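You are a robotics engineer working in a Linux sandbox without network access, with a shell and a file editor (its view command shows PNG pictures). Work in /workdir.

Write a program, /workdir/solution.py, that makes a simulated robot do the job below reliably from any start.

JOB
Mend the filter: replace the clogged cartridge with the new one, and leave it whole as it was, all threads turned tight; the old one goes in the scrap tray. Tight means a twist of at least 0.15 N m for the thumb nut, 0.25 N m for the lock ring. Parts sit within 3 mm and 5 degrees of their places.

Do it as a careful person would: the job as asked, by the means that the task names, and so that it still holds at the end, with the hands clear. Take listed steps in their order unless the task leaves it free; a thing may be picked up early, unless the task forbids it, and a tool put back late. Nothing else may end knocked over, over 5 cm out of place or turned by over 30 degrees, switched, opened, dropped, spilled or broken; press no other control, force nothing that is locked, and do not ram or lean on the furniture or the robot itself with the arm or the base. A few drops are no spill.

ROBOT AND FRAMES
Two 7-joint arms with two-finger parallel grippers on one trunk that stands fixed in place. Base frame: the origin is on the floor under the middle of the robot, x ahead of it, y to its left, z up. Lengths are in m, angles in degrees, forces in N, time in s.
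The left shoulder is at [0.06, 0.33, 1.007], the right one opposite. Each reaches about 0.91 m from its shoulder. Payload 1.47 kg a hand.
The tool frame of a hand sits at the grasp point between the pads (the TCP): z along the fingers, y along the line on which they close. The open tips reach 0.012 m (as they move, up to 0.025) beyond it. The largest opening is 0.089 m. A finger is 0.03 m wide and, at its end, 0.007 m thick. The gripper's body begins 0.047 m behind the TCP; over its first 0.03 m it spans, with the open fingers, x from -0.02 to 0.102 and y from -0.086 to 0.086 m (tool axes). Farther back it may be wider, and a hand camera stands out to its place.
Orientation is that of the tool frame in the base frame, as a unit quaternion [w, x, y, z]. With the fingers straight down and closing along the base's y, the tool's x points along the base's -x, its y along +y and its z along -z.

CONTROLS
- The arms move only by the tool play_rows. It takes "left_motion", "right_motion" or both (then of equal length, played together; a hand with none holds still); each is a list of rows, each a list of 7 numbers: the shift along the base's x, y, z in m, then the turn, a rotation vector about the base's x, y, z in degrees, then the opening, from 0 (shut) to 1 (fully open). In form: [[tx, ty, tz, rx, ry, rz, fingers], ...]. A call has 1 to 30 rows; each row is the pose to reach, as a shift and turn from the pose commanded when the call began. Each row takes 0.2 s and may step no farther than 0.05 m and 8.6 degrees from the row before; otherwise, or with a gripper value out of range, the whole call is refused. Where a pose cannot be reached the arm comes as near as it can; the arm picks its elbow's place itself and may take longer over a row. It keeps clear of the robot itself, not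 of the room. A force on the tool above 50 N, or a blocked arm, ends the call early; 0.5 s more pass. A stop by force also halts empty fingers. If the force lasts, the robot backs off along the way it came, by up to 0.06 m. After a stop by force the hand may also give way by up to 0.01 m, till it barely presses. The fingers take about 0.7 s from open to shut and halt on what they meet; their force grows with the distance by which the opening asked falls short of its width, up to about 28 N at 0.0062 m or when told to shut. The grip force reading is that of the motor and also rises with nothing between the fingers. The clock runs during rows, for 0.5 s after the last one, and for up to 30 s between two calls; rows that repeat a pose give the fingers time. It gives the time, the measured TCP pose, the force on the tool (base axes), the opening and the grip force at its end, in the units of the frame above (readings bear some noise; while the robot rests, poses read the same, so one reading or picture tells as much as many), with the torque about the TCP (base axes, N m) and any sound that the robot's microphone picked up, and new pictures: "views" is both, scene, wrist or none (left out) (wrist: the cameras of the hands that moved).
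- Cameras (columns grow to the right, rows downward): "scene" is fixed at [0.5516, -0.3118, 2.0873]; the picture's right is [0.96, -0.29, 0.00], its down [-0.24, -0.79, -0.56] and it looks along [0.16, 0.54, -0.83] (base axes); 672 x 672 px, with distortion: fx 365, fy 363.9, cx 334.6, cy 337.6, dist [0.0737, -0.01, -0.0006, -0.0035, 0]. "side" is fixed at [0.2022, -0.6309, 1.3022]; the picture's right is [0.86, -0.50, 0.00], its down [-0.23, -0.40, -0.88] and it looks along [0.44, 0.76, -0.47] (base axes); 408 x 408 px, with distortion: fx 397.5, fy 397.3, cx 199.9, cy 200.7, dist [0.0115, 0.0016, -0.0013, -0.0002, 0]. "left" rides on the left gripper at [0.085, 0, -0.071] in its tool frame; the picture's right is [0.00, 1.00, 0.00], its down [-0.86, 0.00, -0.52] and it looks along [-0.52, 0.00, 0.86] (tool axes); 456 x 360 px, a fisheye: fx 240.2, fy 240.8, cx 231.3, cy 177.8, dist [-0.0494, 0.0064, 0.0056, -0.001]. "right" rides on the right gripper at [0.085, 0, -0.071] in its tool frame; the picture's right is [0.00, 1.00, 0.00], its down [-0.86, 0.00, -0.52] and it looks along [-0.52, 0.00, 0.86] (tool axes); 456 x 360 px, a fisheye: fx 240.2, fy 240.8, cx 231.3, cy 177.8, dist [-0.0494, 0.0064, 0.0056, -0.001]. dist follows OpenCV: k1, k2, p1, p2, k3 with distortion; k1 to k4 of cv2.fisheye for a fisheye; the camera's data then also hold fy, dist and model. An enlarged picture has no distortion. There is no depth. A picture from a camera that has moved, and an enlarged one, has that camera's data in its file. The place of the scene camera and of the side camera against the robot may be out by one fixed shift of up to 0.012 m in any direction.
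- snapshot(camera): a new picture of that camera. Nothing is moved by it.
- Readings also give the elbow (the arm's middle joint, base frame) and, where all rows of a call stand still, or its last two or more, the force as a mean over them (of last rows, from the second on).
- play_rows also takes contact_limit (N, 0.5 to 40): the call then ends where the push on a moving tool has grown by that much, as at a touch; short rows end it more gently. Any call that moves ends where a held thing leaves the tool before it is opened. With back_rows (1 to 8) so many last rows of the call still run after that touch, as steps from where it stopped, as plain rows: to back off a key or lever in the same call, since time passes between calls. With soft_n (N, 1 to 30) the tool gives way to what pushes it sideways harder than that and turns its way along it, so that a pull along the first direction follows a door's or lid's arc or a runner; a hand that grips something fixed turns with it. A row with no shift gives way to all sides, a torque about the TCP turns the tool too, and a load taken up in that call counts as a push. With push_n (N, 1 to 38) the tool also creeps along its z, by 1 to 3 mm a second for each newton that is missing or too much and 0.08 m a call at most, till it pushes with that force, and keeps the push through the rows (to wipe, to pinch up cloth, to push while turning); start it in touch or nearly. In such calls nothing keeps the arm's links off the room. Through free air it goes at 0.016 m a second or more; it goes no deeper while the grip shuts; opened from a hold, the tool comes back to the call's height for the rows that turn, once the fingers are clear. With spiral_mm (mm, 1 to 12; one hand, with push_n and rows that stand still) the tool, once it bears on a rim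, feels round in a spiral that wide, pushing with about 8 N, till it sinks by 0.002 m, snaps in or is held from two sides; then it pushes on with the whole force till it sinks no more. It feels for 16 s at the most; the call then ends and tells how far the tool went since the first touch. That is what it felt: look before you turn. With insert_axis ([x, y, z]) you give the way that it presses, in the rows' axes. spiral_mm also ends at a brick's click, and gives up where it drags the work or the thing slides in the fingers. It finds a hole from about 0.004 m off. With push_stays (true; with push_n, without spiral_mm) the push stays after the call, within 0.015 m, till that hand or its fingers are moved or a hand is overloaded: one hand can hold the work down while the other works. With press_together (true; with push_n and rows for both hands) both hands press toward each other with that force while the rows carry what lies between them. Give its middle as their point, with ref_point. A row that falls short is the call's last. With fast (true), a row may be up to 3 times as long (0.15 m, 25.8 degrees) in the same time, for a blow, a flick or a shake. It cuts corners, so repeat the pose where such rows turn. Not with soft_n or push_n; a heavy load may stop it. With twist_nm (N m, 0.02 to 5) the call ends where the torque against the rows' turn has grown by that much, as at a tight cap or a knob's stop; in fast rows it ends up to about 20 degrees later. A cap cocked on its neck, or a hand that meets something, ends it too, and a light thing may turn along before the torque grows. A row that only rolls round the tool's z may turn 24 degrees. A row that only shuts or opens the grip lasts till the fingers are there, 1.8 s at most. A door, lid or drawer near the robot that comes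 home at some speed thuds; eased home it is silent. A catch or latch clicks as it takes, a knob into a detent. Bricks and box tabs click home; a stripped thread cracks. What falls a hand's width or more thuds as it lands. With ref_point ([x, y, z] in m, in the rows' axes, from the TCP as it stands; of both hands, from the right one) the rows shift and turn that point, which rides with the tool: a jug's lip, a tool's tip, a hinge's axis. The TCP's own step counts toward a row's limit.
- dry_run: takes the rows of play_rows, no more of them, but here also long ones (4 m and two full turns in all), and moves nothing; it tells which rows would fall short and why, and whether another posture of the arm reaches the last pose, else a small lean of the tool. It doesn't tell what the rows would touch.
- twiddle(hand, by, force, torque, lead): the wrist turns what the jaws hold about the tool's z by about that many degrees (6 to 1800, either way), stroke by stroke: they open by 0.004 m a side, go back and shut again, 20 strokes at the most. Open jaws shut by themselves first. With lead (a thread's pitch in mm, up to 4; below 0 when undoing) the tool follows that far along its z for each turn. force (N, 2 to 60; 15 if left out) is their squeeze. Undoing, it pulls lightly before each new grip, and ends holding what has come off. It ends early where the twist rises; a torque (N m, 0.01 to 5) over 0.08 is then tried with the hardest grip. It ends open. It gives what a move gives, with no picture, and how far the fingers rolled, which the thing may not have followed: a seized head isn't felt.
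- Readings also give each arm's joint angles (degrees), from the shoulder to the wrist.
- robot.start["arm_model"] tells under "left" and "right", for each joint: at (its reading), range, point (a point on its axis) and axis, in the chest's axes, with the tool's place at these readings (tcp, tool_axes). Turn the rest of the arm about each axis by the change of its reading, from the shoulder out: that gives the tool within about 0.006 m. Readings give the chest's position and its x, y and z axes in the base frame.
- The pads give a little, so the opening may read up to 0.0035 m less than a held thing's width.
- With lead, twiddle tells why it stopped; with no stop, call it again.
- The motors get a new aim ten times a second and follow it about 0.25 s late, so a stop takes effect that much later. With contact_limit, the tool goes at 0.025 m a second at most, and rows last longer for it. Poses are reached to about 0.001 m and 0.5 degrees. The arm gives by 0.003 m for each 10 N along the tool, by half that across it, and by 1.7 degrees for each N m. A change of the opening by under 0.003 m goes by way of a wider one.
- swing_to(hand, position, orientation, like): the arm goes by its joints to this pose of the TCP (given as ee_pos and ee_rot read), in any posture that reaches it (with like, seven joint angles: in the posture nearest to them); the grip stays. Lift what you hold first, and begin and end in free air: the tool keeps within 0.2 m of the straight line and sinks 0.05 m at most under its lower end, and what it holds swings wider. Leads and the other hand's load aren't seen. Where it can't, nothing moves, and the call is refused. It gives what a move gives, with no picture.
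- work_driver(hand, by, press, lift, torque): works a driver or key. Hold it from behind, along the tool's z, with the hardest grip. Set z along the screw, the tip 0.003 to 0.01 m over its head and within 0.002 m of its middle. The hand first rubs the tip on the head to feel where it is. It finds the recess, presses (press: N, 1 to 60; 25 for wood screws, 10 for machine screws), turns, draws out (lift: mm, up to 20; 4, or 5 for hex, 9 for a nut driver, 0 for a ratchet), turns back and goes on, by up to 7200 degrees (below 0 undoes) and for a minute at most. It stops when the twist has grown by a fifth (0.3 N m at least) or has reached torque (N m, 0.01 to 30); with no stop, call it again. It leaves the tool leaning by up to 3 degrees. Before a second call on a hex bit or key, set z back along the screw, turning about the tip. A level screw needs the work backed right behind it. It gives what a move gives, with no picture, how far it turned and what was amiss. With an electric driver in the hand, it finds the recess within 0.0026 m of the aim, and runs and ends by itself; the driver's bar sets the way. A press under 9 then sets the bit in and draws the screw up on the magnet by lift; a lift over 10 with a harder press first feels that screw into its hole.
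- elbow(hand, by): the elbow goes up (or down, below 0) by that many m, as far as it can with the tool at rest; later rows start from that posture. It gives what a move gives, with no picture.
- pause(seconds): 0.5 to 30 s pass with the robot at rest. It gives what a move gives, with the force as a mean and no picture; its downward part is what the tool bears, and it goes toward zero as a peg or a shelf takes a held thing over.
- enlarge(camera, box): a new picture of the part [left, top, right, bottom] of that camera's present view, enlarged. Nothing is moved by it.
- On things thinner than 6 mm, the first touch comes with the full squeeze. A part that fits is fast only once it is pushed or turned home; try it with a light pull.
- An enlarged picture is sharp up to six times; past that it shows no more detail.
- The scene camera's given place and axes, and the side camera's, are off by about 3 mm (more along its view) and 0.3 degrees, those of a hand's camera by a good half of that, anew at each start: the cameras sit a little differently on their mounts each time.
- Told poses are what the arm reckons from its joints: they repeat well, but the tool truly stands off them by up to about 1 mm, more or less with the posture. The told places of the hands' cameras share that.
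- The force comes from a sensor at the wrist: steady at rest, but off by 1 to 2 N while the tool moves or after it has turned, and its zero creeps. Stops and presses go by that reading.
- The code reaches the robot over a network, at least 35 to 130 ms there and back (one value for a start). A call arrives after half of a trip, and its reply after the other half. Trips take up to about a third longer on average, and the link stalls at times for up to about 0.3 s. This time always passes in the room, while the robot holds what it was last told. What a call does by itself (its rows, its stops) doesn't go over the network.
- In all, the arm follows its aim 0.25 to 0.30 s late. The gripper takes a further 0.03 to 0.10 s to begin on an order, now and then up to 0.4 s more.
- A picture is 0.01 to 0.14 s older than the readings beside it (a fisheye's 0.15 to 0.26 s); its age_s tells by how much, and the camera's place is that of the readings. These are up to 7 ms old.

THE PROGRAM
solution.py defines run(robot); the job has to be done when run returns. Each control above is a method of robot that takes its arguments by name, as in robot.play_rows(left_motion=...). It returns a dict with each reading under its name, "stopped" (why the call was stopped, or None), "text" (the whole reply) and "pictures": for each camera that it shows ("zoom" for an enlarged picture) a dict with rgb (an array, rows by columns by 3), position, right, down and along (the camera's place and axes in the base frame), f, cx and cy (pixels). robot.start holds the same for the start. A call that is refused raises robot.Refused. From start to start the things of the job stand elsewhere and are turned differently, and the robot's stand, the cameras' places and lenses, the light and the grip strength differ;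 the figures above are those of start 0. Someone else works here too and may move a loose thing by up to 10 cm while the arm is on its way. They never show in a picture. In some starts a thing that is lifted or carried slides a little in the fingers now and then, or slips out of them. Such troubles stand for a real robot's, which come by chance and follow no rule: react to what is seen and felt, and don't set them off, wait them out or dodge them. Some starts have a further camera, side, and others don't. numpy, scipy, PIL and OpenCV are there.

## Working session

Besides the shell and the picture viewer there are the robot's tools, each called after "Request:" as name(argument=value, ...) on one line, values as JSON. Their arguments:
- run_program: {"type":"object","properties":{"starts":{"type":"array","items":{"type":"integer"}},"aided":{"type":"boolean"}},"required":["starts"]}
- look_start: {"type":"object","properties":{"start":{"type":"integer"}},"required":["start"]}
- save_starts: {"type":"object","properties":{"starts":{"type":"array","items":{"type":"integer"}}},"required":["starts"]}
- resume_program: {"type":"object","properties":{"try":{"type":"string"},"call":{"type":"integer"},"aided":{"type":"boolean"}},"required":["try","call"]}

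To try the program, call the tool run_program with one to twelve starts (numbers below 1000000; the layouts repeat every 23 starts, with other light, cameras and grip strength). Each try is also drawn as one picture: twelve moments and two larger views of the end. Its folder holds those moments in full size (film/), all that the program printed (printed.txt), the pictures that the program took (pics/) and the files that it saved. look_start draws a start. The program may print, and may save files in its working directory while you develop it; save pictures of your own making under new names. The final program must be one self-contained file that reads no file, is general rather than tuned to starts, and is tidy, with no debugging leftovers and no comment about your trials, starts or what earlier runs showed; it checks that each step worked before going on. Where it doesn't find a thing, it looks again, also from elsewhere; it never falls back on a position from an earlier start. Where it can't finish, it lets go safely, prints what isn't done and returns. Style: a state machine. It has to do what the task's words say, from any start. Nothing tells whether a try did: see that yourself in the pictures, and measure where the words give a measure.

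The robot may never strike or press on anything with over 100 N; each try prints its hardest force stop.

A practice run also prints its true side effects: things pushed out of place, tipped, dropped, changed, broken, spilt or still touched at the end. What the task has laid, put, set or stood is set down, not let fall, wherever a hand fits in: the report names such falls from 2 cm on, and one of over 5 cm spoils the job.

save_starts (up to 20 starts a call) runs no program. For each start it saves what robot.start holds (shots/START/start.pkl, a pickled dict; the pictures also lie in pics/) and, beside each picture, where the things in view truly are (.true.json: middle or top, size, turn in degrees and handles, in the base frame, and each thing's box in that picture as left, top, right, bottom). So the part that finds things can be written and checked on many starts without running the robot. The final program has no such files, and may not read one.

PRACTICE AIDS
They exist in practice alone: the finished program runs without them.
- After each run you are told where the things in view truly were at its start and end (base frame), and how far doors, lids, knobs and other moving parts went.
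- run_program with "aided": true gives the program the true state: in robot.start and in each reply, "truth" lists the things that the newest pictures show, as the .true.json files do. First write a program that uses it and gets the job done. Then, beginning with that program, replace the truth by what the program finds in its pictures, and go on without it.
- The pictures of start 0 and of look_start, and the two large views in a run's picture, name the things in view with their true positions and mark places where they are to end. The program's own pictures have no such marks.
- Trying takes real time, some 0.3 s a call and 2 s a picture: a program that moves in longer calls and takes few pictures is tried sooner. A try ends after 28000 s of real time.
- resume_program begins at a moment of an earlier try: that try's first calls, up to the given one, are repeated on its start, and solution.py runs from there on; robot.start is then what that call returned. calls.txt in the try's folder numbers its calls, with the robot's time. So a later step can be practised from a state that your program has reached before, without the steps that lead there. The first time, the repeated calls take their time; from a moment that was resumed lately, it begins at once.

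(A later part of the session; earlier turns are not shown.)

```bash
cd /workdir && cat dev/p5_work.py
```

```text
# ---------------------------------------------------------------------------------------------
# Finding, taking and setting down parts
# ---------------------------------------------------------------------------------------------

OVERVIEWS = [Pose(np.array(place), 0.0, 60.0) for place in
             ([0.53, 0.18, 1.12], [0.58, 0.42, 1.12], [0.56, -0.05, 1.12], [0.42, 0.18, 1.16])]
OVER_HAND = (15, -20, 0, 100, 0, 50, 15)
FROM_THE_SIDE = (82, 101, -67, 138, 18, -59, 88)
RIGHT_REST = np.array([0.30, -0.42, 1.15])
ALOFT = 1.03
UPRIGHT = 8.0
RING_HANG = 0.0105


def clear_opening(kind):
    return 2 * kind.radius + (0.016 if kind in (NUT, DISC) else 0.02)


class Worker:
    """The skills of one hand at the bench."""

    def __init__(self, hand, bench):
        self.hand, self.bench = hand, bench

    def room(self, pose, opening, without=None):
        """The least distance of the hand from all that stands on the bench; -1 if it is too low."""
        points = pose.place(hand_shape(opening))
        low = points[points[:, 2] < self.bench.level + 0.02]
        if (low[:, 2] < self.bench.support(low, 0.003) + 0.001).any():
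            return -1.0
        return min(solid.distance(points[points[:, 2] < solid.top + 0.03]).min(initial=1.0)
                   for solid in self.bench.obstacles(without))

    def over(self, pose):
        """The pose raised so that hand and load pass over the filter."""
        lowest = pose.place(hand_shape(0.0))[:, 2].min()
        if self.hand.load:
            load = pose.to_room(self.hand.load)
            lowest = min(lowest, load.centre[2] - load.depth - 0.005 - RING_HANG * (load.kind is DOME))
        return pose.shifted(UP * max(0.0, self.bench.seated(DOME).top + 0.012 - lowest))

    def route(self, goal):
        """Up, across and down; or straight on, if the goal is next to the hand."""
        start = self.hand.pose
        if gap(start.position, goal.position) < 0.02 and np.abs(start.axes - goal.axes).max() < 0.2:
            return [goal]
        return [self.over(start), self.over(goal), goal]

    def choose(self, options, opening, without):
        """Of (cost, pose) pairs, the handiest pose that is in reach and clear of all things."""
        ranked = []
        for cost, pose in options:
            spare = min(self.hand.spare_reach(pose), self.hand.spare_reach(self.over(pose)))
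            room = self.room(pose, opening, without) if spare > 0.004 else -1.0
            if room > 0.003:
                sideways = abs(pose.heading - self.hand.outward(pose.position)) / 150
                ranked.append((cost + sideways + 100 * max(0.0, 0.03 - room) + 30 * max(0.0, 0.03 - spare), pose))
        ranked.sort(key=lambda pair: pair[0])
        return next((pose for _, pose in ranked[:10] if self.hand.reaches(self.route(pose))), None)

    def withdraw(self):
        """Bring the hand up and back, to where it is free to swing."""
        hand = self.hand
        if hand.pose.position[2] < ALOFT:
            clear = self.over(hand.pose)
            back = max(0.0, gap(clear.position, hand.shoulder) - 0.5) * direction(hand.outward(clear.position))
            hand.move(clear, clear.shifted(-back).at(ALOFT))

    def overview(self, pose=OVERVIEWS[0]):
        self.withdraw()
        self.hand.swing(pose, OVER_HAND)
        return self.hand.snapshot()

    def recognise(self, kind, picture, place):
        """The part near that place, standing or lying; its score falls if its colour is wrong."""
        axes = [UP, *(direction(heading) for heading in np.arange(0, 180, min(15, 0.8 / kind.length)))]
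        guesses = [self.bench.resting(kind, place, axis) for axis in axes]
        guesses = [replace(guess, centre=picture.behind(place, guess.centre[2])) for guess in guesses]
        part = locate(guesses, picture, 0.02 + kind.length / 3)
        if part.tilt > UPRIGHT:
            part = max(part, part.flipped(), key=lambda way: self.bench.colour_share(way, picture))
        floor = self.bench.support(part.centre, 0.004)
        return replace(part, centre=picture.behind(part.centre, floor + part.depth),
                       score=part.score * min(1.0, self.bench.colour_share(part, picture) / 0.4))

    def search(self, kind):
        """Look over the bench for a part, from several places if need be."""
        for pose in OVERVIEWS:
            picture, best = self.overview(pose), None
            self.bench.tray = self.bench.find_tray(picture) or self.bench.tray
            for place in self.bench.hints(picture, kind):
                part = self.recognise(kind, self.hand.look(place, 0.05 + kind.length / 2), place)
                best = max(best or part, part, key=lambda candidate: candidate.score)
                if best.score > 0.55:
                    break
            if best and best.score > 0.3:
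                self.bench.parts[kind] = best
                return best
        raise Setback(f"the {kind.name} is nowhere to be seen")

    def sight(self, part):
        """Look closely at a part and note where it is. Gives None, and forgets it, if it is not there."""
        mark = ring_of(part) if part.kind is DOME and part.tilt < UPRIGHT else part
        picture = self.hand.look(mark.centre, mark.kind.radius + mark.kind.length / 4 + 0.025)
        found = max((locate([guess], picture, 0.015) for guess in self.bench.restings(mark, picture)),
                    key=lambda candidate: candidate.score)
        if found.score < 0.3:
            self.bench.parts.pop(part.kind, None)
            return None
        self.bench.parts[part.kind] = replace(part, centre=part.centre + found.centre - mark.centre, axis=found.axis)
        return self.bench.parts[part.kind]

    def grip_on(self, part, heading, pitch):
        """The pose in which the pads meet the part, with the fingertips clear of what it rests on."""
        kind = part.kind
        if part.tilt > 60 and kind is not DOME and part.axis @ direction(heading) < 0:
            part = part.flipped()
        corner = 0.009 * np.sign(pitch - 90) if kind.flat else 0.0
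        pose = pose_with(np.array([corner, 0.0, PAD]), part.centre + kind.hold * part.axis, heading, pitch)
        tips = pose.place(hand_shape(clear_opening(kind)))
        tips = tips[np.argsort(tips[:, 2])[:12]]
        return pose.shifted(UP * max(0.0, (self.bench.support(tips, 0.003) + 0.0015 - tips[:, 2]).max()))

    def grips(self, part):
        """The ways to take a loose part, with their costs; a lying one is best taken so that it can be stood up."""
        outward = self.hand.outward(part.centre)
        if part.tilt < UPRIGHT:
            headings = dict.fromkeys(outward + np.arange(-135, 136, 15), 0.0)
            pitches = {90: 0.0, 75: 4.0, 60: 5.0} if part.kind.flat else {70: 0.0, 55: 0.5, 90: 0.5, 45: 1.0, 30: 2.0}
        else:
            ahead = outward + wrap(heading_of(part.axis) - outward)
            headings = {ahead: 0.0, outward + wrap(ahead + 180 - outward): 5.0 * (part.kind is DOME)}
            pitches = {120: 0.0, 110: 0.5, 100: 5.0, 90: 5.0, 70: 5.0, 50: 5.5}
        return [(headings[heading] + pitches[pitch], self.grip_on(part, heading, pitch))
                for heading, pitch in product(headings, pitches)]

    def note_grip(self, part):
        """The part is now the hand's load; the fingers have brought it to their middle."""
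        load = self.hand.pose.to_tool(part)
        self.hand.load = replace(load, centre=load.centre * [1, 0, 1], axis=unit(load.axis * [1, 0, 1]))
        self.bench.parts.pop(part.kind, None)

    def take(self, part, grip):
        """From above it, lower the open fingers round a part and shut them."""
        hand = self.hand
        blocked = hand.feel(grip) and hand.position[2] > grip.position[2] + 0.003
        if blocked or not hand.shut_on(part.kind):
            self.bench.parts.pop(part.kind, None)
            hand.set_opening(clear_opening(part.kind))
            raise Setback(f"the fingers missed the {part.kind.name}")
        self.note_grip(part)

    def pick(self, kind):
        """Take a part from where it is, after a close look unless it is on the filter."""
        hand, bench = self.hand, self.bench
        for _ in range(4):
            part = bench.parts.get(kind) or self.search(kind)
            if bench.on_filter(part):
                heading, pitch = hand.outward(part.centre), 90 if kind.flat else 50 if kind is OLD else 70
                hand.set_opening(clear_opening(kind))
                hand.move(*self.route(self.over(self.grip_on(part, heading, pitch))))
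                self.find_axis()
                part = replace(part, centre=at_height(bench.axis, part.centre[2]))
                return self.take(part, self.grip_on(part, heading, pitch))
            grip = self.choose(self.grips(part), clear_opening(kind), kind)
            if grip is None:
                bench.parts.pop(kind)
                raise Setback(f"the {kind.name} cannot be reached")
            hand.set_opening(clear_opening(kind))
            hand.move(*self.route(grip.shifted(0.055 * UP)))
            seen = self.sight(part)
            if seen and gap(seen.centre, part.centre) < 0.012:
                swivel = wrap(heading_of(seen.axis) - heading_of(part.axis)) if part.tilt > UPRIGHT else 0.0
                grip = self.grip_on(seen, grip.heading + swivel, grip.pitch)
                hand.move(grip.shifted(0.055 * UP))
                return self.take(seen, grip)
        raise Setback(f"the {kind.name} keeps eluding the hand")

    def lift(self):
        """Raise the load, at first gently, in case something holds it."""
        if self.hand.feel(self.hand.pose.shifted(0.015 * UP), force=7.0):
            part = self.bench.parts[self.hand.load.kind] = self.hand.pose.to_room(self.hand.load)
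            self.hand.release(clear_opening(part.kind))
            raise (Stuck if self.bench.on_filter(part) else Setback)(f"the {part.kind.name} does not come free")
        self.hand.move(self.over(self.hand.pose), stride=0.025)

    def setting(self, place, heading, pitch):
        """The pose that has the load resting at that place, or as near to resting as the fingers let it."""
        load = self.hand.load
        resting = self.bench.resting(load.kind, place, Pose(place, heading, pitch).axes @ load.axis)
        pose = pose_with(load.centre, resting.centre, heading, pitch)
        floor = resting.centre[2] - resting.depth
        return pose.shifted(UP * max(0.0, floor + 0.0012 - pose.place(hand_shape(0.0))[:, 2].min()))

    def parking_places(self, pitch):
        """Free places on the mat, with their costs: best are those near the filter but clear of all things."""
        bench = self.bench
        places = plan_points(bench.level + 0.005)[::8, ::8].reshape(-1, 3)
        places = places[(bench.mat.beside(places) < -0.035) & (bench.tray.beside(places) > 0.04)]
        room = np.min([solid.distance(places) for solid in bench.obstacles()], axis=0)
        plate, edge = bench.plate.beside(places), -bench.mat.beside(places)
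        spare = 0.64 + 0.2 * np.cos(np.radians(pitch)) - np.linalg.norm((places - self.hand.shoulder)[:, :2], axis=1)
        shortfalls = np.maximum(0, [0.1 - room, 0.06 - edge, 0.11 - edge, 0.06 - plate, -spare])
        costs = [30, 30, 6, 30, 40] @ shortfalls + 3 * np.linalg.norm(places - bench.axis, axis=1)
        return [(costs[i], places[i]) for i in np.argsort(costs) if room[i] > 0.04 and plate[i] > 0.035][:40]

    def set_down(self, pose):
        """Lower the load till it rests, let go, and look that it stayed."""
        hand, kind = self.hand, self.hand.load.kind
        hand.move(*self.route(pose.shifted(0.03 * UP)))
        hand.feel(pose.shifted(-0.012 * UP), force=3.0, stride=0.003)
        part = pose.to_room(hand.load)
        hand.release(clear_opening(kind))
        hand.move(pose.shifted(0.055 * UP), stride=0.02)
        axis = UP if part.tilt < (50 if kind.flat else 15) else part.axis
        self.sight(self.bench.resting(kind, part.centre, axis))

    def park(self):
        """Set the load down on the mat: upright if the grip allows it, else lying so that the next grip does."""
        hand, load = self.hand, self.hand.load
        if load.kind is not DOME and load.axis[0] < load.axis[2]:
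            hand.load = load = load.flipped()
        upright_pitch = np.degrees(np.arctan2(-load.axis[2], load.axis[0]))
        pitch = np.clip(upright_pitch, 45.0 if load.kind.flat else 27.0, 120.0)
        swivels = (-135, -90, -45, 0, 45, 90, 135)
        if abs(pitch - upright_pitch) > (46 if load.kind.flat else 12):
            pitch, swivels = hand.pose.pitch, (-110, -70, 70, 110)
        pose = self.choose([(cost, self.setting(place, hand.outward(place) + swivel, pitch))
                            for cost, place in self.parking_places(pitch) for swivel in swivels],
                           clear_opening(load.kind), None)
        if pose is None:
            raise Setback(f"there is no room for the {load.kind.name}")
        self.set_down(pose)

    def scrap(self):
        """Set the load down in the tray, after a fresh look at where that is."""
        hand, bench = self.hand, self.bench
        outward = hand.outward(bench.tray.centre)
        hand.move(*self.route(self.over(Pose(bench.tray.centre - 0.14 * direction(outward), outward, hand.pose.pitch))))
        bench.tray = bench.find_tray(hand.snapshot()) or bench.tray
        outward = hand.outward(bench.tray.centre)
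        pose = self.choose([(40 * short, self.setting(bench.tray.centre - short * direction(outward), outward + swivel,
                                                      hand.pose.pitch))
                            for short in (0.0, 0.012, 0.024) for swivel in range(-90, 91, 15)], clear_opening(OLD), None)
        if pose is None:
            return self.park()
        self.set_down(pose)

    def find_axis(self, picture=None):
        """Note where the rod is; the filter may have crept."""
        tip = self.bench.seated(TIP)
        tip = locate([tip], picture or self.hand.look(tip.centre, 0.025), 0.005)
        if tip.score > 0.55:
            self.bench.axis = at_height(tip.centre, 0.0)

    def measure_load(self, picture, hang):
        """The load, in tool axes, as a picture shows it; the dome is told by its ring."""
        pose = self.hand.pose
        load = pose.to_room(self.hand.load)
        load.centre += self.hand.position - pose.position
        mark = ring_of(load, hang) if load.kind is DOME else load
        found = locate([mark], picture, 0.006)
        return replace(self.hand.load, centre=self.hand.load.centre + (found.centre - mark.centre) @ pose.axes,
                       score=found.score)

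    def thread_on(self, kind, insist):
        """Take a standing part and lower it over the rod till it rests. Tells whether it got there."""
        hand, bench = self.hand, self.bench
        self.pick(kind)
        load = hand.pose.to_room(hand.load)
        if load.tilt > UPRIGHT or (kind.flat and hand.pose.pitch < 85):
            self.lift()
            return False
        taken = self.measure_load(hand.look(load.centre, kind.radius + kind.length / 4 + 0.02), 0.0)
        hand.load = taken
        self.lift()
        seat, outward = bench.seated(kind), hand.outward(bench.axis)
        aside = (0.012 + (RING if kind is DOME else kind).radius) * direction(outward)
        hover = self.over(pose_with(taken.centre, seat.centre - aside, outward, hand.pose.pitch))
        hand.move(*self.route(hover))
        picture = hand.look(bench.seated(TIP).centre - aside / 2 + 0.02 * UP, 0.035 + kind.length / 4)
        self.find_axis(picture)
        held = self.measure_load(picture, RING_HANG)
        slid = np.linalg.norm(held.centre - taken.centre) > (0.002 if kind.flat else 0.003)
        if (slid or held.score < 0.5 * taken.score) and not insist:
            return False
        goal = pose_with(held.centre, bench.seated(kind, kind.travel).centre, outward, hand.pose.pitch)
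        hand.move(goal.at(hover.position[2]))
        if not hand.feel(goal.shifted(0.012 * UP)):
            hand.feel(goal.shifted(-0.004 * UP), force=4.0, stride=0.002)
        if hand.position[2] > goal.position[2] + 0.0035:
            hand.move(self.over(hand.pose), stride=0.02)
            return False
        return True

    def misfit(self, kind):
        """By how much a part's top on the filter is too high, felt with the fingertips astride the rod."""
        hand = self.hand
        pose = pose_with(FINGERTIP * UP, self.bench.seated(kind).point(1), hand.outward(self.bench.axis), 90.0)
        hand.move(*self.route(pose.shifted(0.02 * UP)))
        hand.set_opening(2 * kind.bore + 0.003 if kind.bore else 0.0)
        if not hand.feel(pose.shifted(0.005 * UP), force=3.0):
            hand.feel(pose.shifted(-0.01 * UP), force=3.0, stride=0.002)
        excess = hand.position[2] - pose.position[2] + 0.0005
        hand.move(self.over(pose.shifted(0.02 * UP)))
        return excess

    def leave_on_filter(self, kind):
        """Let go of a part on the filter, and feel whether it is in its seat."""
        self.hand.release(clear_opening(kind))
        self.hand.move(self.over(self.hand.pose), stride=0.025)
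        excess = self.misfit(kind)
        if excess > -0.005:
            self.bench.parts[kind] = self.bench.seated(kind, excess)
        if abs(excess) > 0.002:
            raise Setback(f"the {kind.name} is not in its seat")
```

```bash
cd /workdir && cat dev/p6_job.py; cat dev/harness.py; cat dev/brief.sh
```

```text
# ---------------------------------------------------------------------------------------------
# Turning threads
# ---------------------------------------------------------------------------------------------

class Wrench:
    """The hand on a screwed part, turning it stroke by stroke between a low and a high heading."""

    kind: Kind
    whole: float      # the thread's length in degrees
    needed: float     # the twist that counts as tight, N m
    wanted: float     # the twist that is aimed at, N m
    pitch: float      # the hand's
    depth: float      # how far beyond the TCP the part is held
    speed: float      # degrees a row

    def __init__(self, worker):
        self.worker, self.hand, self.bench = worker, worker.hand, worker.bench
        self.undone = self.low = self.high = 0.0

    def part(self, turn=0.0):
        """Where the part is, or would be after a further turn."""
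        return self.bench.seated(self.kind, self.kind.travel * np.clip((self.undone + turn) / self.whole, 0, 1.05))

    def pose(self, heading, turn=0.0):
        return pose_with(self.depth * UP, self.part(turn).centre + self.kind.hold * UP, heading, self.pitch)

    def limit_to_reach(self):
        """Narrow the strokes to what the arm reaches from its present posture."""
        while self.high > self.low and not self.hand.reaches([self.pose(self.low - 3)]):
            self.low += 5
        while self.high > self.low and not self.hand.reaches([self.pose(self.high + 3)]):
            self.high -= 5
        if self.high - self.low < 20:
            raise Setback(f"there is no room to turn the {self.kind.name}")

    def swivel(self, heading, gripped, press=0.0, pace=1.0, **limits):
        """Turn the hand round the rod. Tells whether a limit ended it."""
        start = self.hand.pose.heading
        turns = np.linspace(0, heading - start, int(abs(heading - start) / (pace * self.speed)) + 2)
        poses = [self.pose(start + turn, gripped * turn).shifted(-press * UP) for turn in turns]
        stopped = self.hand.play([*poses, poses[-1]], **limits)
        self.undone += gripped * (self.hand.pose.heading - start)
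        return stopped

    def regrip(self, heading):
        self.hand.release(clear_opening(self.kind))
        self.swivel(heading, gripped=False)
        if not self.hand.shut_on(self.kind):
            raise Setback(f"the fingers missed the {self.kind.name}")

    def comes_free(self):
        """Pull lightly, see whether the hand rises, and go back."""
        hand, pose, before = self.hand, self.hand.pose, self.hand.position[2]
        hand.move(pose.shifted(0.003 * UP))
        rise = hand.position[2] - before
        hand.move(pose)
        return rise > 0.0014

    def undo(self):
        """Ends with the free part in the fingers."""
        most = self.undone + 1.5 * self.whole
        while self.undone < most:
            self.regrip(self.low)
            if self.swivel(self.high, gripped=True, twist_nm=1.5):
                raise Setback(f"the {self.kind.name} does not turn")
            if self.undone > self.whole - 30 and self.comes_free():
                return
        raise Setback(f"the {self.kind.name} does not come off")

    @property
    def twist(self):
        return self.hand.read("wrist_torque")[2]

    def snug(self):
        """Turn on in small steps, to the wanted twist or till the fingers slip. Tells whether it is tight.

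        The sensor's zero creeps, so the twist is taken against its reading once the fingers have opened.
        """
        firm, slack = [], 0
        while self.hand.pose.heading > self.low - 3 and slack < 4:
            self.swivel(self.hand.pose.heading - 2, gripped=True)
            firm = [*firm, self.twist] if self.twist > 1.35 * self.needed else []
            slack = slack + 1 if self.twist < 0.4 * self.needed else 0
            if self.twist > self.wanted or len(firm) > 10:
                self.hand.release(clear_opening(self.kind))
                return max(firm) - self.twist > 1.35 * self.needed
        return False

    def tighten(self):
        """Screw the part home; the first strokes press it on to the thread's start. Tells whether it got tight."""
        least = min(self.undone, 0.0) - 0.6 * self.whole
        while self.undone > least:
            if self.hand.opening > 0 or self.hand.pose.heading < self.low + 10:
                self.regrip(self.high)
            press = 0.0007 if self.undone > self.whole - 300 else 0.0
            pace = 0.5 if self.undone < self.high - self.low + 40 else 1.0
            if self.swivel(self.low, True, press, pace, twist_nm=0.7 * self.needed + 0.03) and self.snug():
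                return True
        return False

    @property
    def cocked(self):
        """Whether the part went tight well short of its thread's end."""
        return self.undone > 300


class NutWrench(Wrench):
    """The thumb nut is turned from above, by rolling the wrist."""

    kind, whole, needed, wanted = NUT, 2160.0, 0.15, 0.32
    pitch, depth, speed = 90.0, PAD, 22.0

    def approach(self):
        hand, worker, outward = self.hand, self.worker, self.hand.outward(self.bench.axis)
        if not hand.load:
            hand.set_opening(clear_opening(NUT))
            hand.move(*worker.route(worker.over(self.pose(outward))))
            worker.find_axis()
            if hand.feel(self.pose(outward)):
                raise Setback("something is in the way of the grip on the nut")
        self.low, self.high = outward - 135, outward + 135
        self.limit_to_reach()


class RingWrench(Wrench):
    """The lock ring is turned from the side, as the dome stands too tall for the fingers to reach down."""

    kind, whole, needed, wanted = RING, 720.0, 0.25, 0.52
    pitch, depth, speed = 10.0, 0.006, 8.0

    def limit_to_free_side(self):
        """Let the strokes cover the headings at which the hand, lying low, clears the things round the filter."""
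        outward = self.hand.outward(self.bench.axis)
        loose = [solid for solid in self.bench.obstacles() if not self.bench.on_filter(solid)]

        def is_free(heading):
            points = self.pose(heading).place(hand_shape(clear_opening(RING)))
            return min(solid.distance(points).min() for solid in loose) > 0.012

        runs = [list(run) for free, run in groupby(outward + np.arange(-20, 61, 5), is_free) if free]
        if not runs:
            raise Setback("there is no room beside the filter")
        self.low, *_, self.high = 2 * max(runs, key=len)

    @contextmanager
    def applied(self):
        """Bring the hand to the ring, and afterwards back to working from above."""
        hand = self.hand
        self.limit_to_free_side()
        grip = self.pose((self.low + self.high) / 2)
        aloft = grip.shifted(-0.1 * direction(grip.heading)).at(ALOFT - 0.01)
        self.worker.withdraw()
        hand.set_opening(clear_opening(RING))
        hand.swing(aloft, FROM_THE_SIDE)
        try:
            hand.move(self.worker.over(grip), grip.shifted(0.04 * UP), stride=0.025)
            if hand.feel(grip):
                raise Setback("something is in the way of the grip on the ring")
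            self.limit_to_reach()
            yield self
        finally:
            hand.release(clear_opening(RING))
            hand.move(self.worker.over(hand.pose), aloft, stride=0.025)
            hand.swing(Pose(at_height(self.bench.axis - 0.06 * AHEAD, ALOFT), hand.outward(self.bench.axis), 70.0),
                       OVER_HAND)


# ---------------------------------------------------------------------------------------------
# The job
# ---------------------------------------------------------------------------------------------

class State(Enum):
    SURVEY = auto()
    CALIBRATE = auto()
    UNDO_RING = auto()
    PARK_DOME = auto()
    UNDO_NUT = auto()
    PARK_NUT = auto()
    PARK_DISC = auto()
    SCRAP_OLD = auto()
    FIT_NEW = auto()
    FIT_DISC = auto()
    FIT_NUT = auto()
    TIGHTEN_NUT = auto()
    FIT_DOME = auto()
    TIGHTEN_RING = auto()
    CHECK = auto()
    DONE = auto()


MOST_VISITS = 10
WHEN_STUCK = {State.PARK_DOME: State.UNDO_RING, State.PARK_NUT: State.UNDO_NUT,
              State.FIT_NUT: State.TIGHTEN_NUT, State.FIT_DOME: State.TIGHTEN_RING}
GOALS = {OLD: "putting the clogged cartridge in the scrap tray", NEW: "fitting the new cartridge",
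         DISC: "putting the end disc back", NUT: "tightening the thumb nut",
         DOME: "putting the dome back", RING: "tightening the lock ring"}


class Job:
    """The state machine: each state is the method of its name and gives the next state."""

    def __init__(self, robot):
        self.robot = robot
        self.hand, self.other_hand = Hand(robot, "left"), Hand(robot, "right")
        self.bench = self.worker = self.nut_wrench = self.ring_wrench = None
        self.visits = Counter()
        self.finished = set()

    def run(self):
        state = State.SURVEY
        while state is not State.DONE and self.visits[state] < MOST_VISITS:
            self.visits[state] += 1
            try:
                state = getattr(self, state.name.lower())()
            except (Setback, self.robot.Refused) as setback:
                print(f"{state.name}: {setback}")
                self.attempt(self.clear_hand)
                if isinstance(setback, Stuck):
                    state = WHEN_STUCK.get(state, state)
        if state is State.DONE:
            print("The filter is mended.")
        else:
            self.attempt(self.let_go)
            missing = [words for kind, words in GOALS.items() if kind not in self.finished]
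            print(f"Gave up at {state.name}. Not done:", "; ".join(missing) or "the final check")

    def attempt(self, action):
        try:
            action()
        except (Setback, self.robot.Refused) as setback:
            print(f"While clearing the hand: {setback}")
            if self.hand.has_lost_load:
                self.attempt(action)

    def clear_hand(self):
        """Empty the hand and bring it up clear of the work. What slipped out over the rod is sought there first."""
        hand, bench = self.hand, self.bench
        if hand.has_lost_load:
            lost = hand.pose.to_room(hand.load)
            if gap(lost.centre, bench.axis) < 0.035:
                bench.parts[lost.kind] = bench.seated(lost.kind, lost.kind.travel)
            hand.release(clear_opening(lost.kind))
        if not hand.load and hand.opening == 0:
            hand.release(hand.width + 0.016)
        if self.worker:
            hand.move(self.worker.over(hand.pose), stride=0.02)
        if hand.load:
            self.worker.park()

    def let_go(self):
        """Lower what is still held till it rests, open the fingers and draw back."""
        hand = self.hand
        if hand.load:
            hand.feel(hand.pose.at(self.bench.level), force=3.0)
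            hand.release(clear_opening(hand.load.kind))
        if self.worker:
            self.worker.withdraw()

    def survey(self):
        """Find the mat, the card, the tray, the filter and the new cartridge."""
        self.other_hand.move(replace(self.other_hand.pose, position=RIGHT_REST))
        self.hand.swing(OVERVIEWS[(self.visits[State.SURVEY] - 1) % len(OVERVIEWS)], OVER_HAND)
        picture = self.hand.snapshot()
        bench = Bench(picture)
        if bench.tray is None:
            raise Setback("the tray is not in view")
        close = self.hand.look(at_height(bench.axis, bench.level + 0.1), 0.09)
        nut = locate([bench.seated(NUT)], close, 0.045)
        if nut.score * min(1.0, bench.colour_share(nut, close) / 0.3) < 0.3:
            raise Setback("the filter was not recognised")
        bench.axis = at_height(nut.centre, 0.0)
        bench.find_plate(picture)
        self.bench, self.worker = bench, Worker(self.hand, bench)
        self.nut_wrench, self.ring_wrench = NutWrench(self.worker), RingWrench(self.worker)
        self.worker.search(NEW)
        return State.CALIBRATE

    def calibrate(self):
        """Feel the height of the work, and find the rod and the camera's true place from four sides."""
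        hand, bench = self.hand, self.bench
        excess = self.worker.misfit(DOME)
        if abs(excess) > 0.008:
            print("The dome is not where it was seen.")
            self.worker.withdraw()
            return State.SURVEY
        bench.level += excess
        hand.set_opening(FULLY_OPEN)
        pictures, tips = [], []
        for swivel, pitch in ((0, 90), (110, 90), (-110, 90), (0, 60)):
            pose = Pose(bench.seated(DOME).point(1) + 0.035 * UP, hand.outward(bench.axis) + swivel, pitch)
            hand.move(pose, pose, turn=22.0 if pitch == hand.pose.pitch else 8.0)
            picture = hand.look(bench.seated(NUT).centre, 0.028)
            nut = locate([bench.seated(NUT)], picture, 0.012)
            tip = locate([Part(TIP, nut.point(1), UP)], picture, 0.0016)
            if nut.score < 0.4 or tip.score < 0.6:
                raise Setback("the rod's tip was not recognised")
            pictures.append(picture)
            tips.append(tip.centre)
        bench.axis = hand.calibrate(pictures, tips)
        bench.parts.update({kind: bench.seated(kind) for kind in (DOME, NUT, DISC, OLD)})
        return State.UNDO_RING

    def undo_ring(self):
        self.finished -= {DOME, RING}
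        with self.ring_wrench.applied() as wrench:
            wrench.undo()
        return State.PARK_DOME

    def take_off(self, kind):
        """One move toward having the part stand on the mat. Tells whether it does."""
        if not self.hand.load:
            self.worker.pick(kind)
        self.worker.lift()
        self.worker.park()
        return kind in self.bench.parts and self.bench.parts[kind].tilt < UPRIGHT

    def park_dome(self):
        if not self.take_off(DOME):
            return State.PARK_DOME
        return State.FIT_DOME if NUT in self.finished else State.UNDO_NUT

    def undo_nut(self):
        self.nut_wrench.approach()
        self.nut_wrench.undo()
        self.worker.note_grip(self.nut_wrench.part())
        return State.PARK_NUT

    def park_nut(self):
        if not self.take_off(NUT):
            return State.PARK_NUT
        return State.FIT_NUT if DISC in self.finished else State.PARK_DISC

    def park_disc(self):
        return State.SCRAP_OLD if self.take_off(DISC) else State.PARK_DISC

    def is_scrapped(self):
        old = self.bench.parts.get(OLD) or self.worker.search(OLD)
        return self.bench.tray.beside(old.centre) < -0.012

    def scrap_old(self):
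        """If the clogged cartridge is off the filter but keeps giving trouble, the filter is closed first."""
        if self.visits[State.SCRAP_OLD] > MOST_VISITS / 2 and OLD not in self.bench.parts and RING not in self.finished:
            return State.FIT_NEW
        if not self.is_scrapped():
            self.worker.pick(OLD)
            self.worker.lift()
            self.worker.scrap()
            if not self.is_scrapped():
                return State.SCRAP_OLD
        self.finished.add(OLD)
        return State.CHECK if RING in self.finished else State.FIT_NEW

    def put_on(self, kind, state):
        """One try at getting the part on to the rod; if it does not go, it is parked to be taken afresh."""
        if self.worker.thread_on(kind, insist=self.visits[state] > 4):
            return True
        self.worker.park()
        return False

    def fit(self, kind, state, following):
        if not self.put_on(kind, state):
            return state
        self.worker.leave_on_filter(kind)
        self.finished.add(kind)
        return following

    def fit_new(self):
        return self.fit(NEW, State.FIT_NEW, State.FIT_DISC)

    def fit_disc(self):
        return self.fit(DISC, State.FIT_DISC, State.FIT_NUT)

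    def fit_nut(self):
        if not self.put_on(NUT, State.FIT_NUT):
            return State.FIT_NUT
        self.nut_wrench.undone = NutWrench.whole
        return State.TIGHTEN_NUT

    def tighten_nut(self):
        wrench = self.nut_wrench
        wrench.approach()
        if not wrench.tighten():
            print("The thumb nut does not get tight; it is put on anew.")
            self.clear_hand()
            self.bench.parts[NUT] = self.bench.seated(NUT, NUT.travel)
            return State.FIT_NUT
        if wrench.cocked:
            print("The thumb nut went tight too soon; it is undone again.")
            return State.UNDO_NUT
        self.worker.leave_on_filter(NUT)
        self.finished.add(NUT)
        return State.FIT_DOME

    def fit_dome(self):
        following = self.fit(DOME, State.FIT_DOME, State.TIGHTEN_RING)
        self.ring_wrench.undone = RingWrench.whole
        return following

    def tighten_ring(self):
        with self.ring_wrench.applied() as wrench:
            tight = wrench.tighten()
        if not tight:
            print("The lock ring does not get tight; the dome is put on anew.")
            return State.FIT_DOME
        if wrench.cocked:
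            print("The lock ring went tight too soon; it is undone again.")
            return State.UNDO_RING
        self.finished |= {DOME, RING}
        return State.CHECK

    def check(self):
        """Feel that the dome is down, see that the clogged cartridge is still in the tray, and draw back."""
        if abs(self.worker.misfit(DOME)) > 0.002:
            print("The dome is not in its seat; the ring is undone again.")
            return State.UNDO_RING
        self.worker.overview()
        if OLD in self.bench.parts:
            self.worker.sight(self.bench.parts[OLD])
        self.finished.discard(OLD)
        if not self.is_scrapped():
            return State.SCRAP_OLD
        self.finished.add(OLD)
        return State.DONE


def run(robot):
    Job(robot).run()


# ---- development harness (not part of the final program) ----
import pickle as _pickle, time as _time, sys as _sys, traceback as _tb
np.set_printoptions(precision=4, suppress=True, linewidth=220)
_LOG = []
_FITS = []
_COUNT = Counter()
_CFG = dict(drop=None, stop=None)
def _log(*a):
    with open('log.txt', 'a') as f: print(*a, file=f)
class _Proxy:
    def __init__(s, robot):
        s._r = robot; s.start = robot.start; s.Refused = robot.Refused; s.n = 0; s.t = 0; s.truth = {}
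    def __getattr__(s, name):
        f = getattr(s._r, name)
        def call(**k):
            fr = _sys._getframe(1); who = []
            while fr and len(who) < 7:
                if fr.f_code.co_name not in ('run', '_run', 'play', '<genexpr>', '<lambda>', 'wrapper'): who.append(fr.f_code.co_name)
                fr = fr.f_back
                if fr and fr.f_code.co_name == '_run': break
            if name == 'play_rows' and _J.hand.load and 'left_motion' in k and not {'swivel', 'set_opening', 'comes_free'} & set(who):
                key = (_CFG.get('state'), who[0], who[1]); _COUNT[key] += 1
                for d in _CFG['drop'] or []:
                    if d[:3] == key and d[3] == _COUNT[key]:
                        rows = k['left_motion']; j = max(1, int(d[4] * len(rows))); rows = [list(x) for x in rows[:j + 2]]
                        for x in rows[max(0, len(rows) - 3):]: x[6] = min(1, (_J.hand.width + 0.012) / 0.089)
                        _log('      INJECTED DROP', d); print('injected', d)
                        f(left_motion=rows); f(left_motion=[[0] * 6 + [0]]); s.n += 2
                        r = dict(f(left_motion=[[0] * 6 + [0]] * 3)); r['stopped'] = 'the held thing left the tool'; s.n += 1
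                        return r
            try: r = f(**k)
            except s.Refused as e:
                _log('REFUSED', name, e, k); raise
            s.n += 1
            tag = f"{s.n:3d} {name[:5]} {'<'.join(who[:4])}"
            if r.get('truth'):
                s.truth = {t['name']: t for t in r['truth']}
            if 'left_ee_pos' in r:
                side = 'right' if 'right_motion' in k or k.get('hand') == 'right' else 'left'
                s.t = r['t']; R = Rotation.from_quat(np.roll(r[side + '_ee_rot'], -1)).as_matrix()
                extra = [l for l in r['text'].split('\n') if not l.startswith(('left_', 'right_', 't:', 'chest', 'left joints', 'right joints'))]
                _log(f"{tag} t={r['t']} p={r[side+'_ee_pos']} h={wrap(heading_of(R[:,1])+90):.1f} a={np.degrees(np.arctan2(-R[2,2],R[2,0])):.1f} F={r[side+'_contact_force']} Tz={r[side+'_wrist_torque'][2]} w={r[side+'_gripper_width']} q={np.round(r[side+'_joint angles']).astype(int).tolist()}", *[e[:170] for e in extra])
            elif name == 'dry_run': _log(tag, r['text'][:200])
            else: _log(tag, k)
            return r
        return call
_NAMES = {'lock ring': 'lock ring', 'dome': 'filter dome', 'thumb nut': 'thumb nut', 'end disc': 'end disc', 'clogged cartridge': 'clogged cartridge', 'new cartridge': 'new cartridge', "rod's tip": 'filter head'}
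_locate = locate
def locate(guesses, picture, reach):
    t0 = _time.time(); p = _locate(guesses, picture, reach); t = _P.truth.get(_NAMES[p.kind.name])
    err = '' if not t else f"true={t['centre']} tilt {t['tilt']} err={((p.centre-t['centre'])*1000).round(1)}"
    _log(f"      FIT#{len(_FITS)} {p.kind.name} c={p.centre} tilt={p.tilt:.0f} hd={heading_of(p.axis):.0f} score={p.score:.2f} moved={1000*gap(p.centre,guesses[0].centre):.1f} {err} {_time.time()-t0:.1f}s")
    _FITS.append(dict(n=_P.n, data=picture.data, tool=picture.tool_axes, mount=_J.hand.mount.copy(), guesses=[(g.kind.name, g.centre, g.axis) for g in guesses], reach=reach, found=(p.centre, p.axis, p.score), truth=dict(_P.truth), tone=_J.bench.tone if _J.bench else None))
    return p
_calibrate = Hand.calibrate
def _cal(self, pictures, tips):
    r = _calibrate(self, pictures, tips); _log('      MOUNT', self.mount[:3]*1000, np.degrees(self.mount[3:]), 'axis', r, 'res', [((p.behind(t, t[2]) - t)*1000).round(1) for p, t in zip(pictures, tips)][:0]); return r
Hand.calibrate = _cal
_misfit = Worker.misfit
def _mis(self, kind):
    r = _misfit(self, kind); _log('      MISFIT', kind.name, round(r*1000, 1)); return r
Worker.misfit = _mis
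_ls = least_squares
def least_squares(*a, **k):
    r = _ls(*a, **k); _log('      COST', round(r.cost, 1)); return r
_snug = Wrench.snug
def _sn(self):
    r = _snug(self); _log('      SNUG', self.kind.name, r, 'undone', round(self.undone)); return r
Wrench.snug = _sn
def _wrap_state(name):
    f = getattr(Job, name)
    def wrapper(self):
        _log('=====', name, 't', _P.t, 'call', _P.n)
        _CFG['state'] = name
        if _CFG['stop'] == name: raise KeyboardInterrupt
        try: return f(self)
        except Exception as e:
            _log('!!!!!', name, type(e).__name__, e); raise
    setattr(Job, name, wrapper)
for _s in State:
    if _s is not State.DONE: _wrap_state(_s.name.lower())
def _run(robot):
    global _P, _J
    t0 = _time.time(); _P = _Proxy(robot); _J = Job(_P)
    if _CFG.get('setup'): _CFG['setup'](robot)
    try: _J.run()
    except KeyboardInterrupt: pass
    except Exception: _log(_tb.format_exc()); print(_tb.format_exc()[-600:])
    finally:
        _pickle.dump(_FITS, open('fits.pkl', 'wb'))
        print('visits', {k.name: v for k, v in _J.visits.items() if v > 1}, 'real', round(_time.time() - t0))
run = _run
#!/bin/bash
# brief.sh RUN from to : compact log lines
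sed -n "$2,$3p" /workdir/runs/$1/log.txt | sed 's/every row is in reach.*/OK/; s/play_ //; s/; the commanded pose.*//; s/(left hand): the force on the tool changed.*/TOUCH/; s/(left hand): the torque grew.*/TWIST/; s/{.camera.*//; s/, /,/g' | { if [ "$4" = q ]; then cat; else sed 's/ q=\[[^]]*\]//'; fi; } | cut -c1-${W:-170}
```

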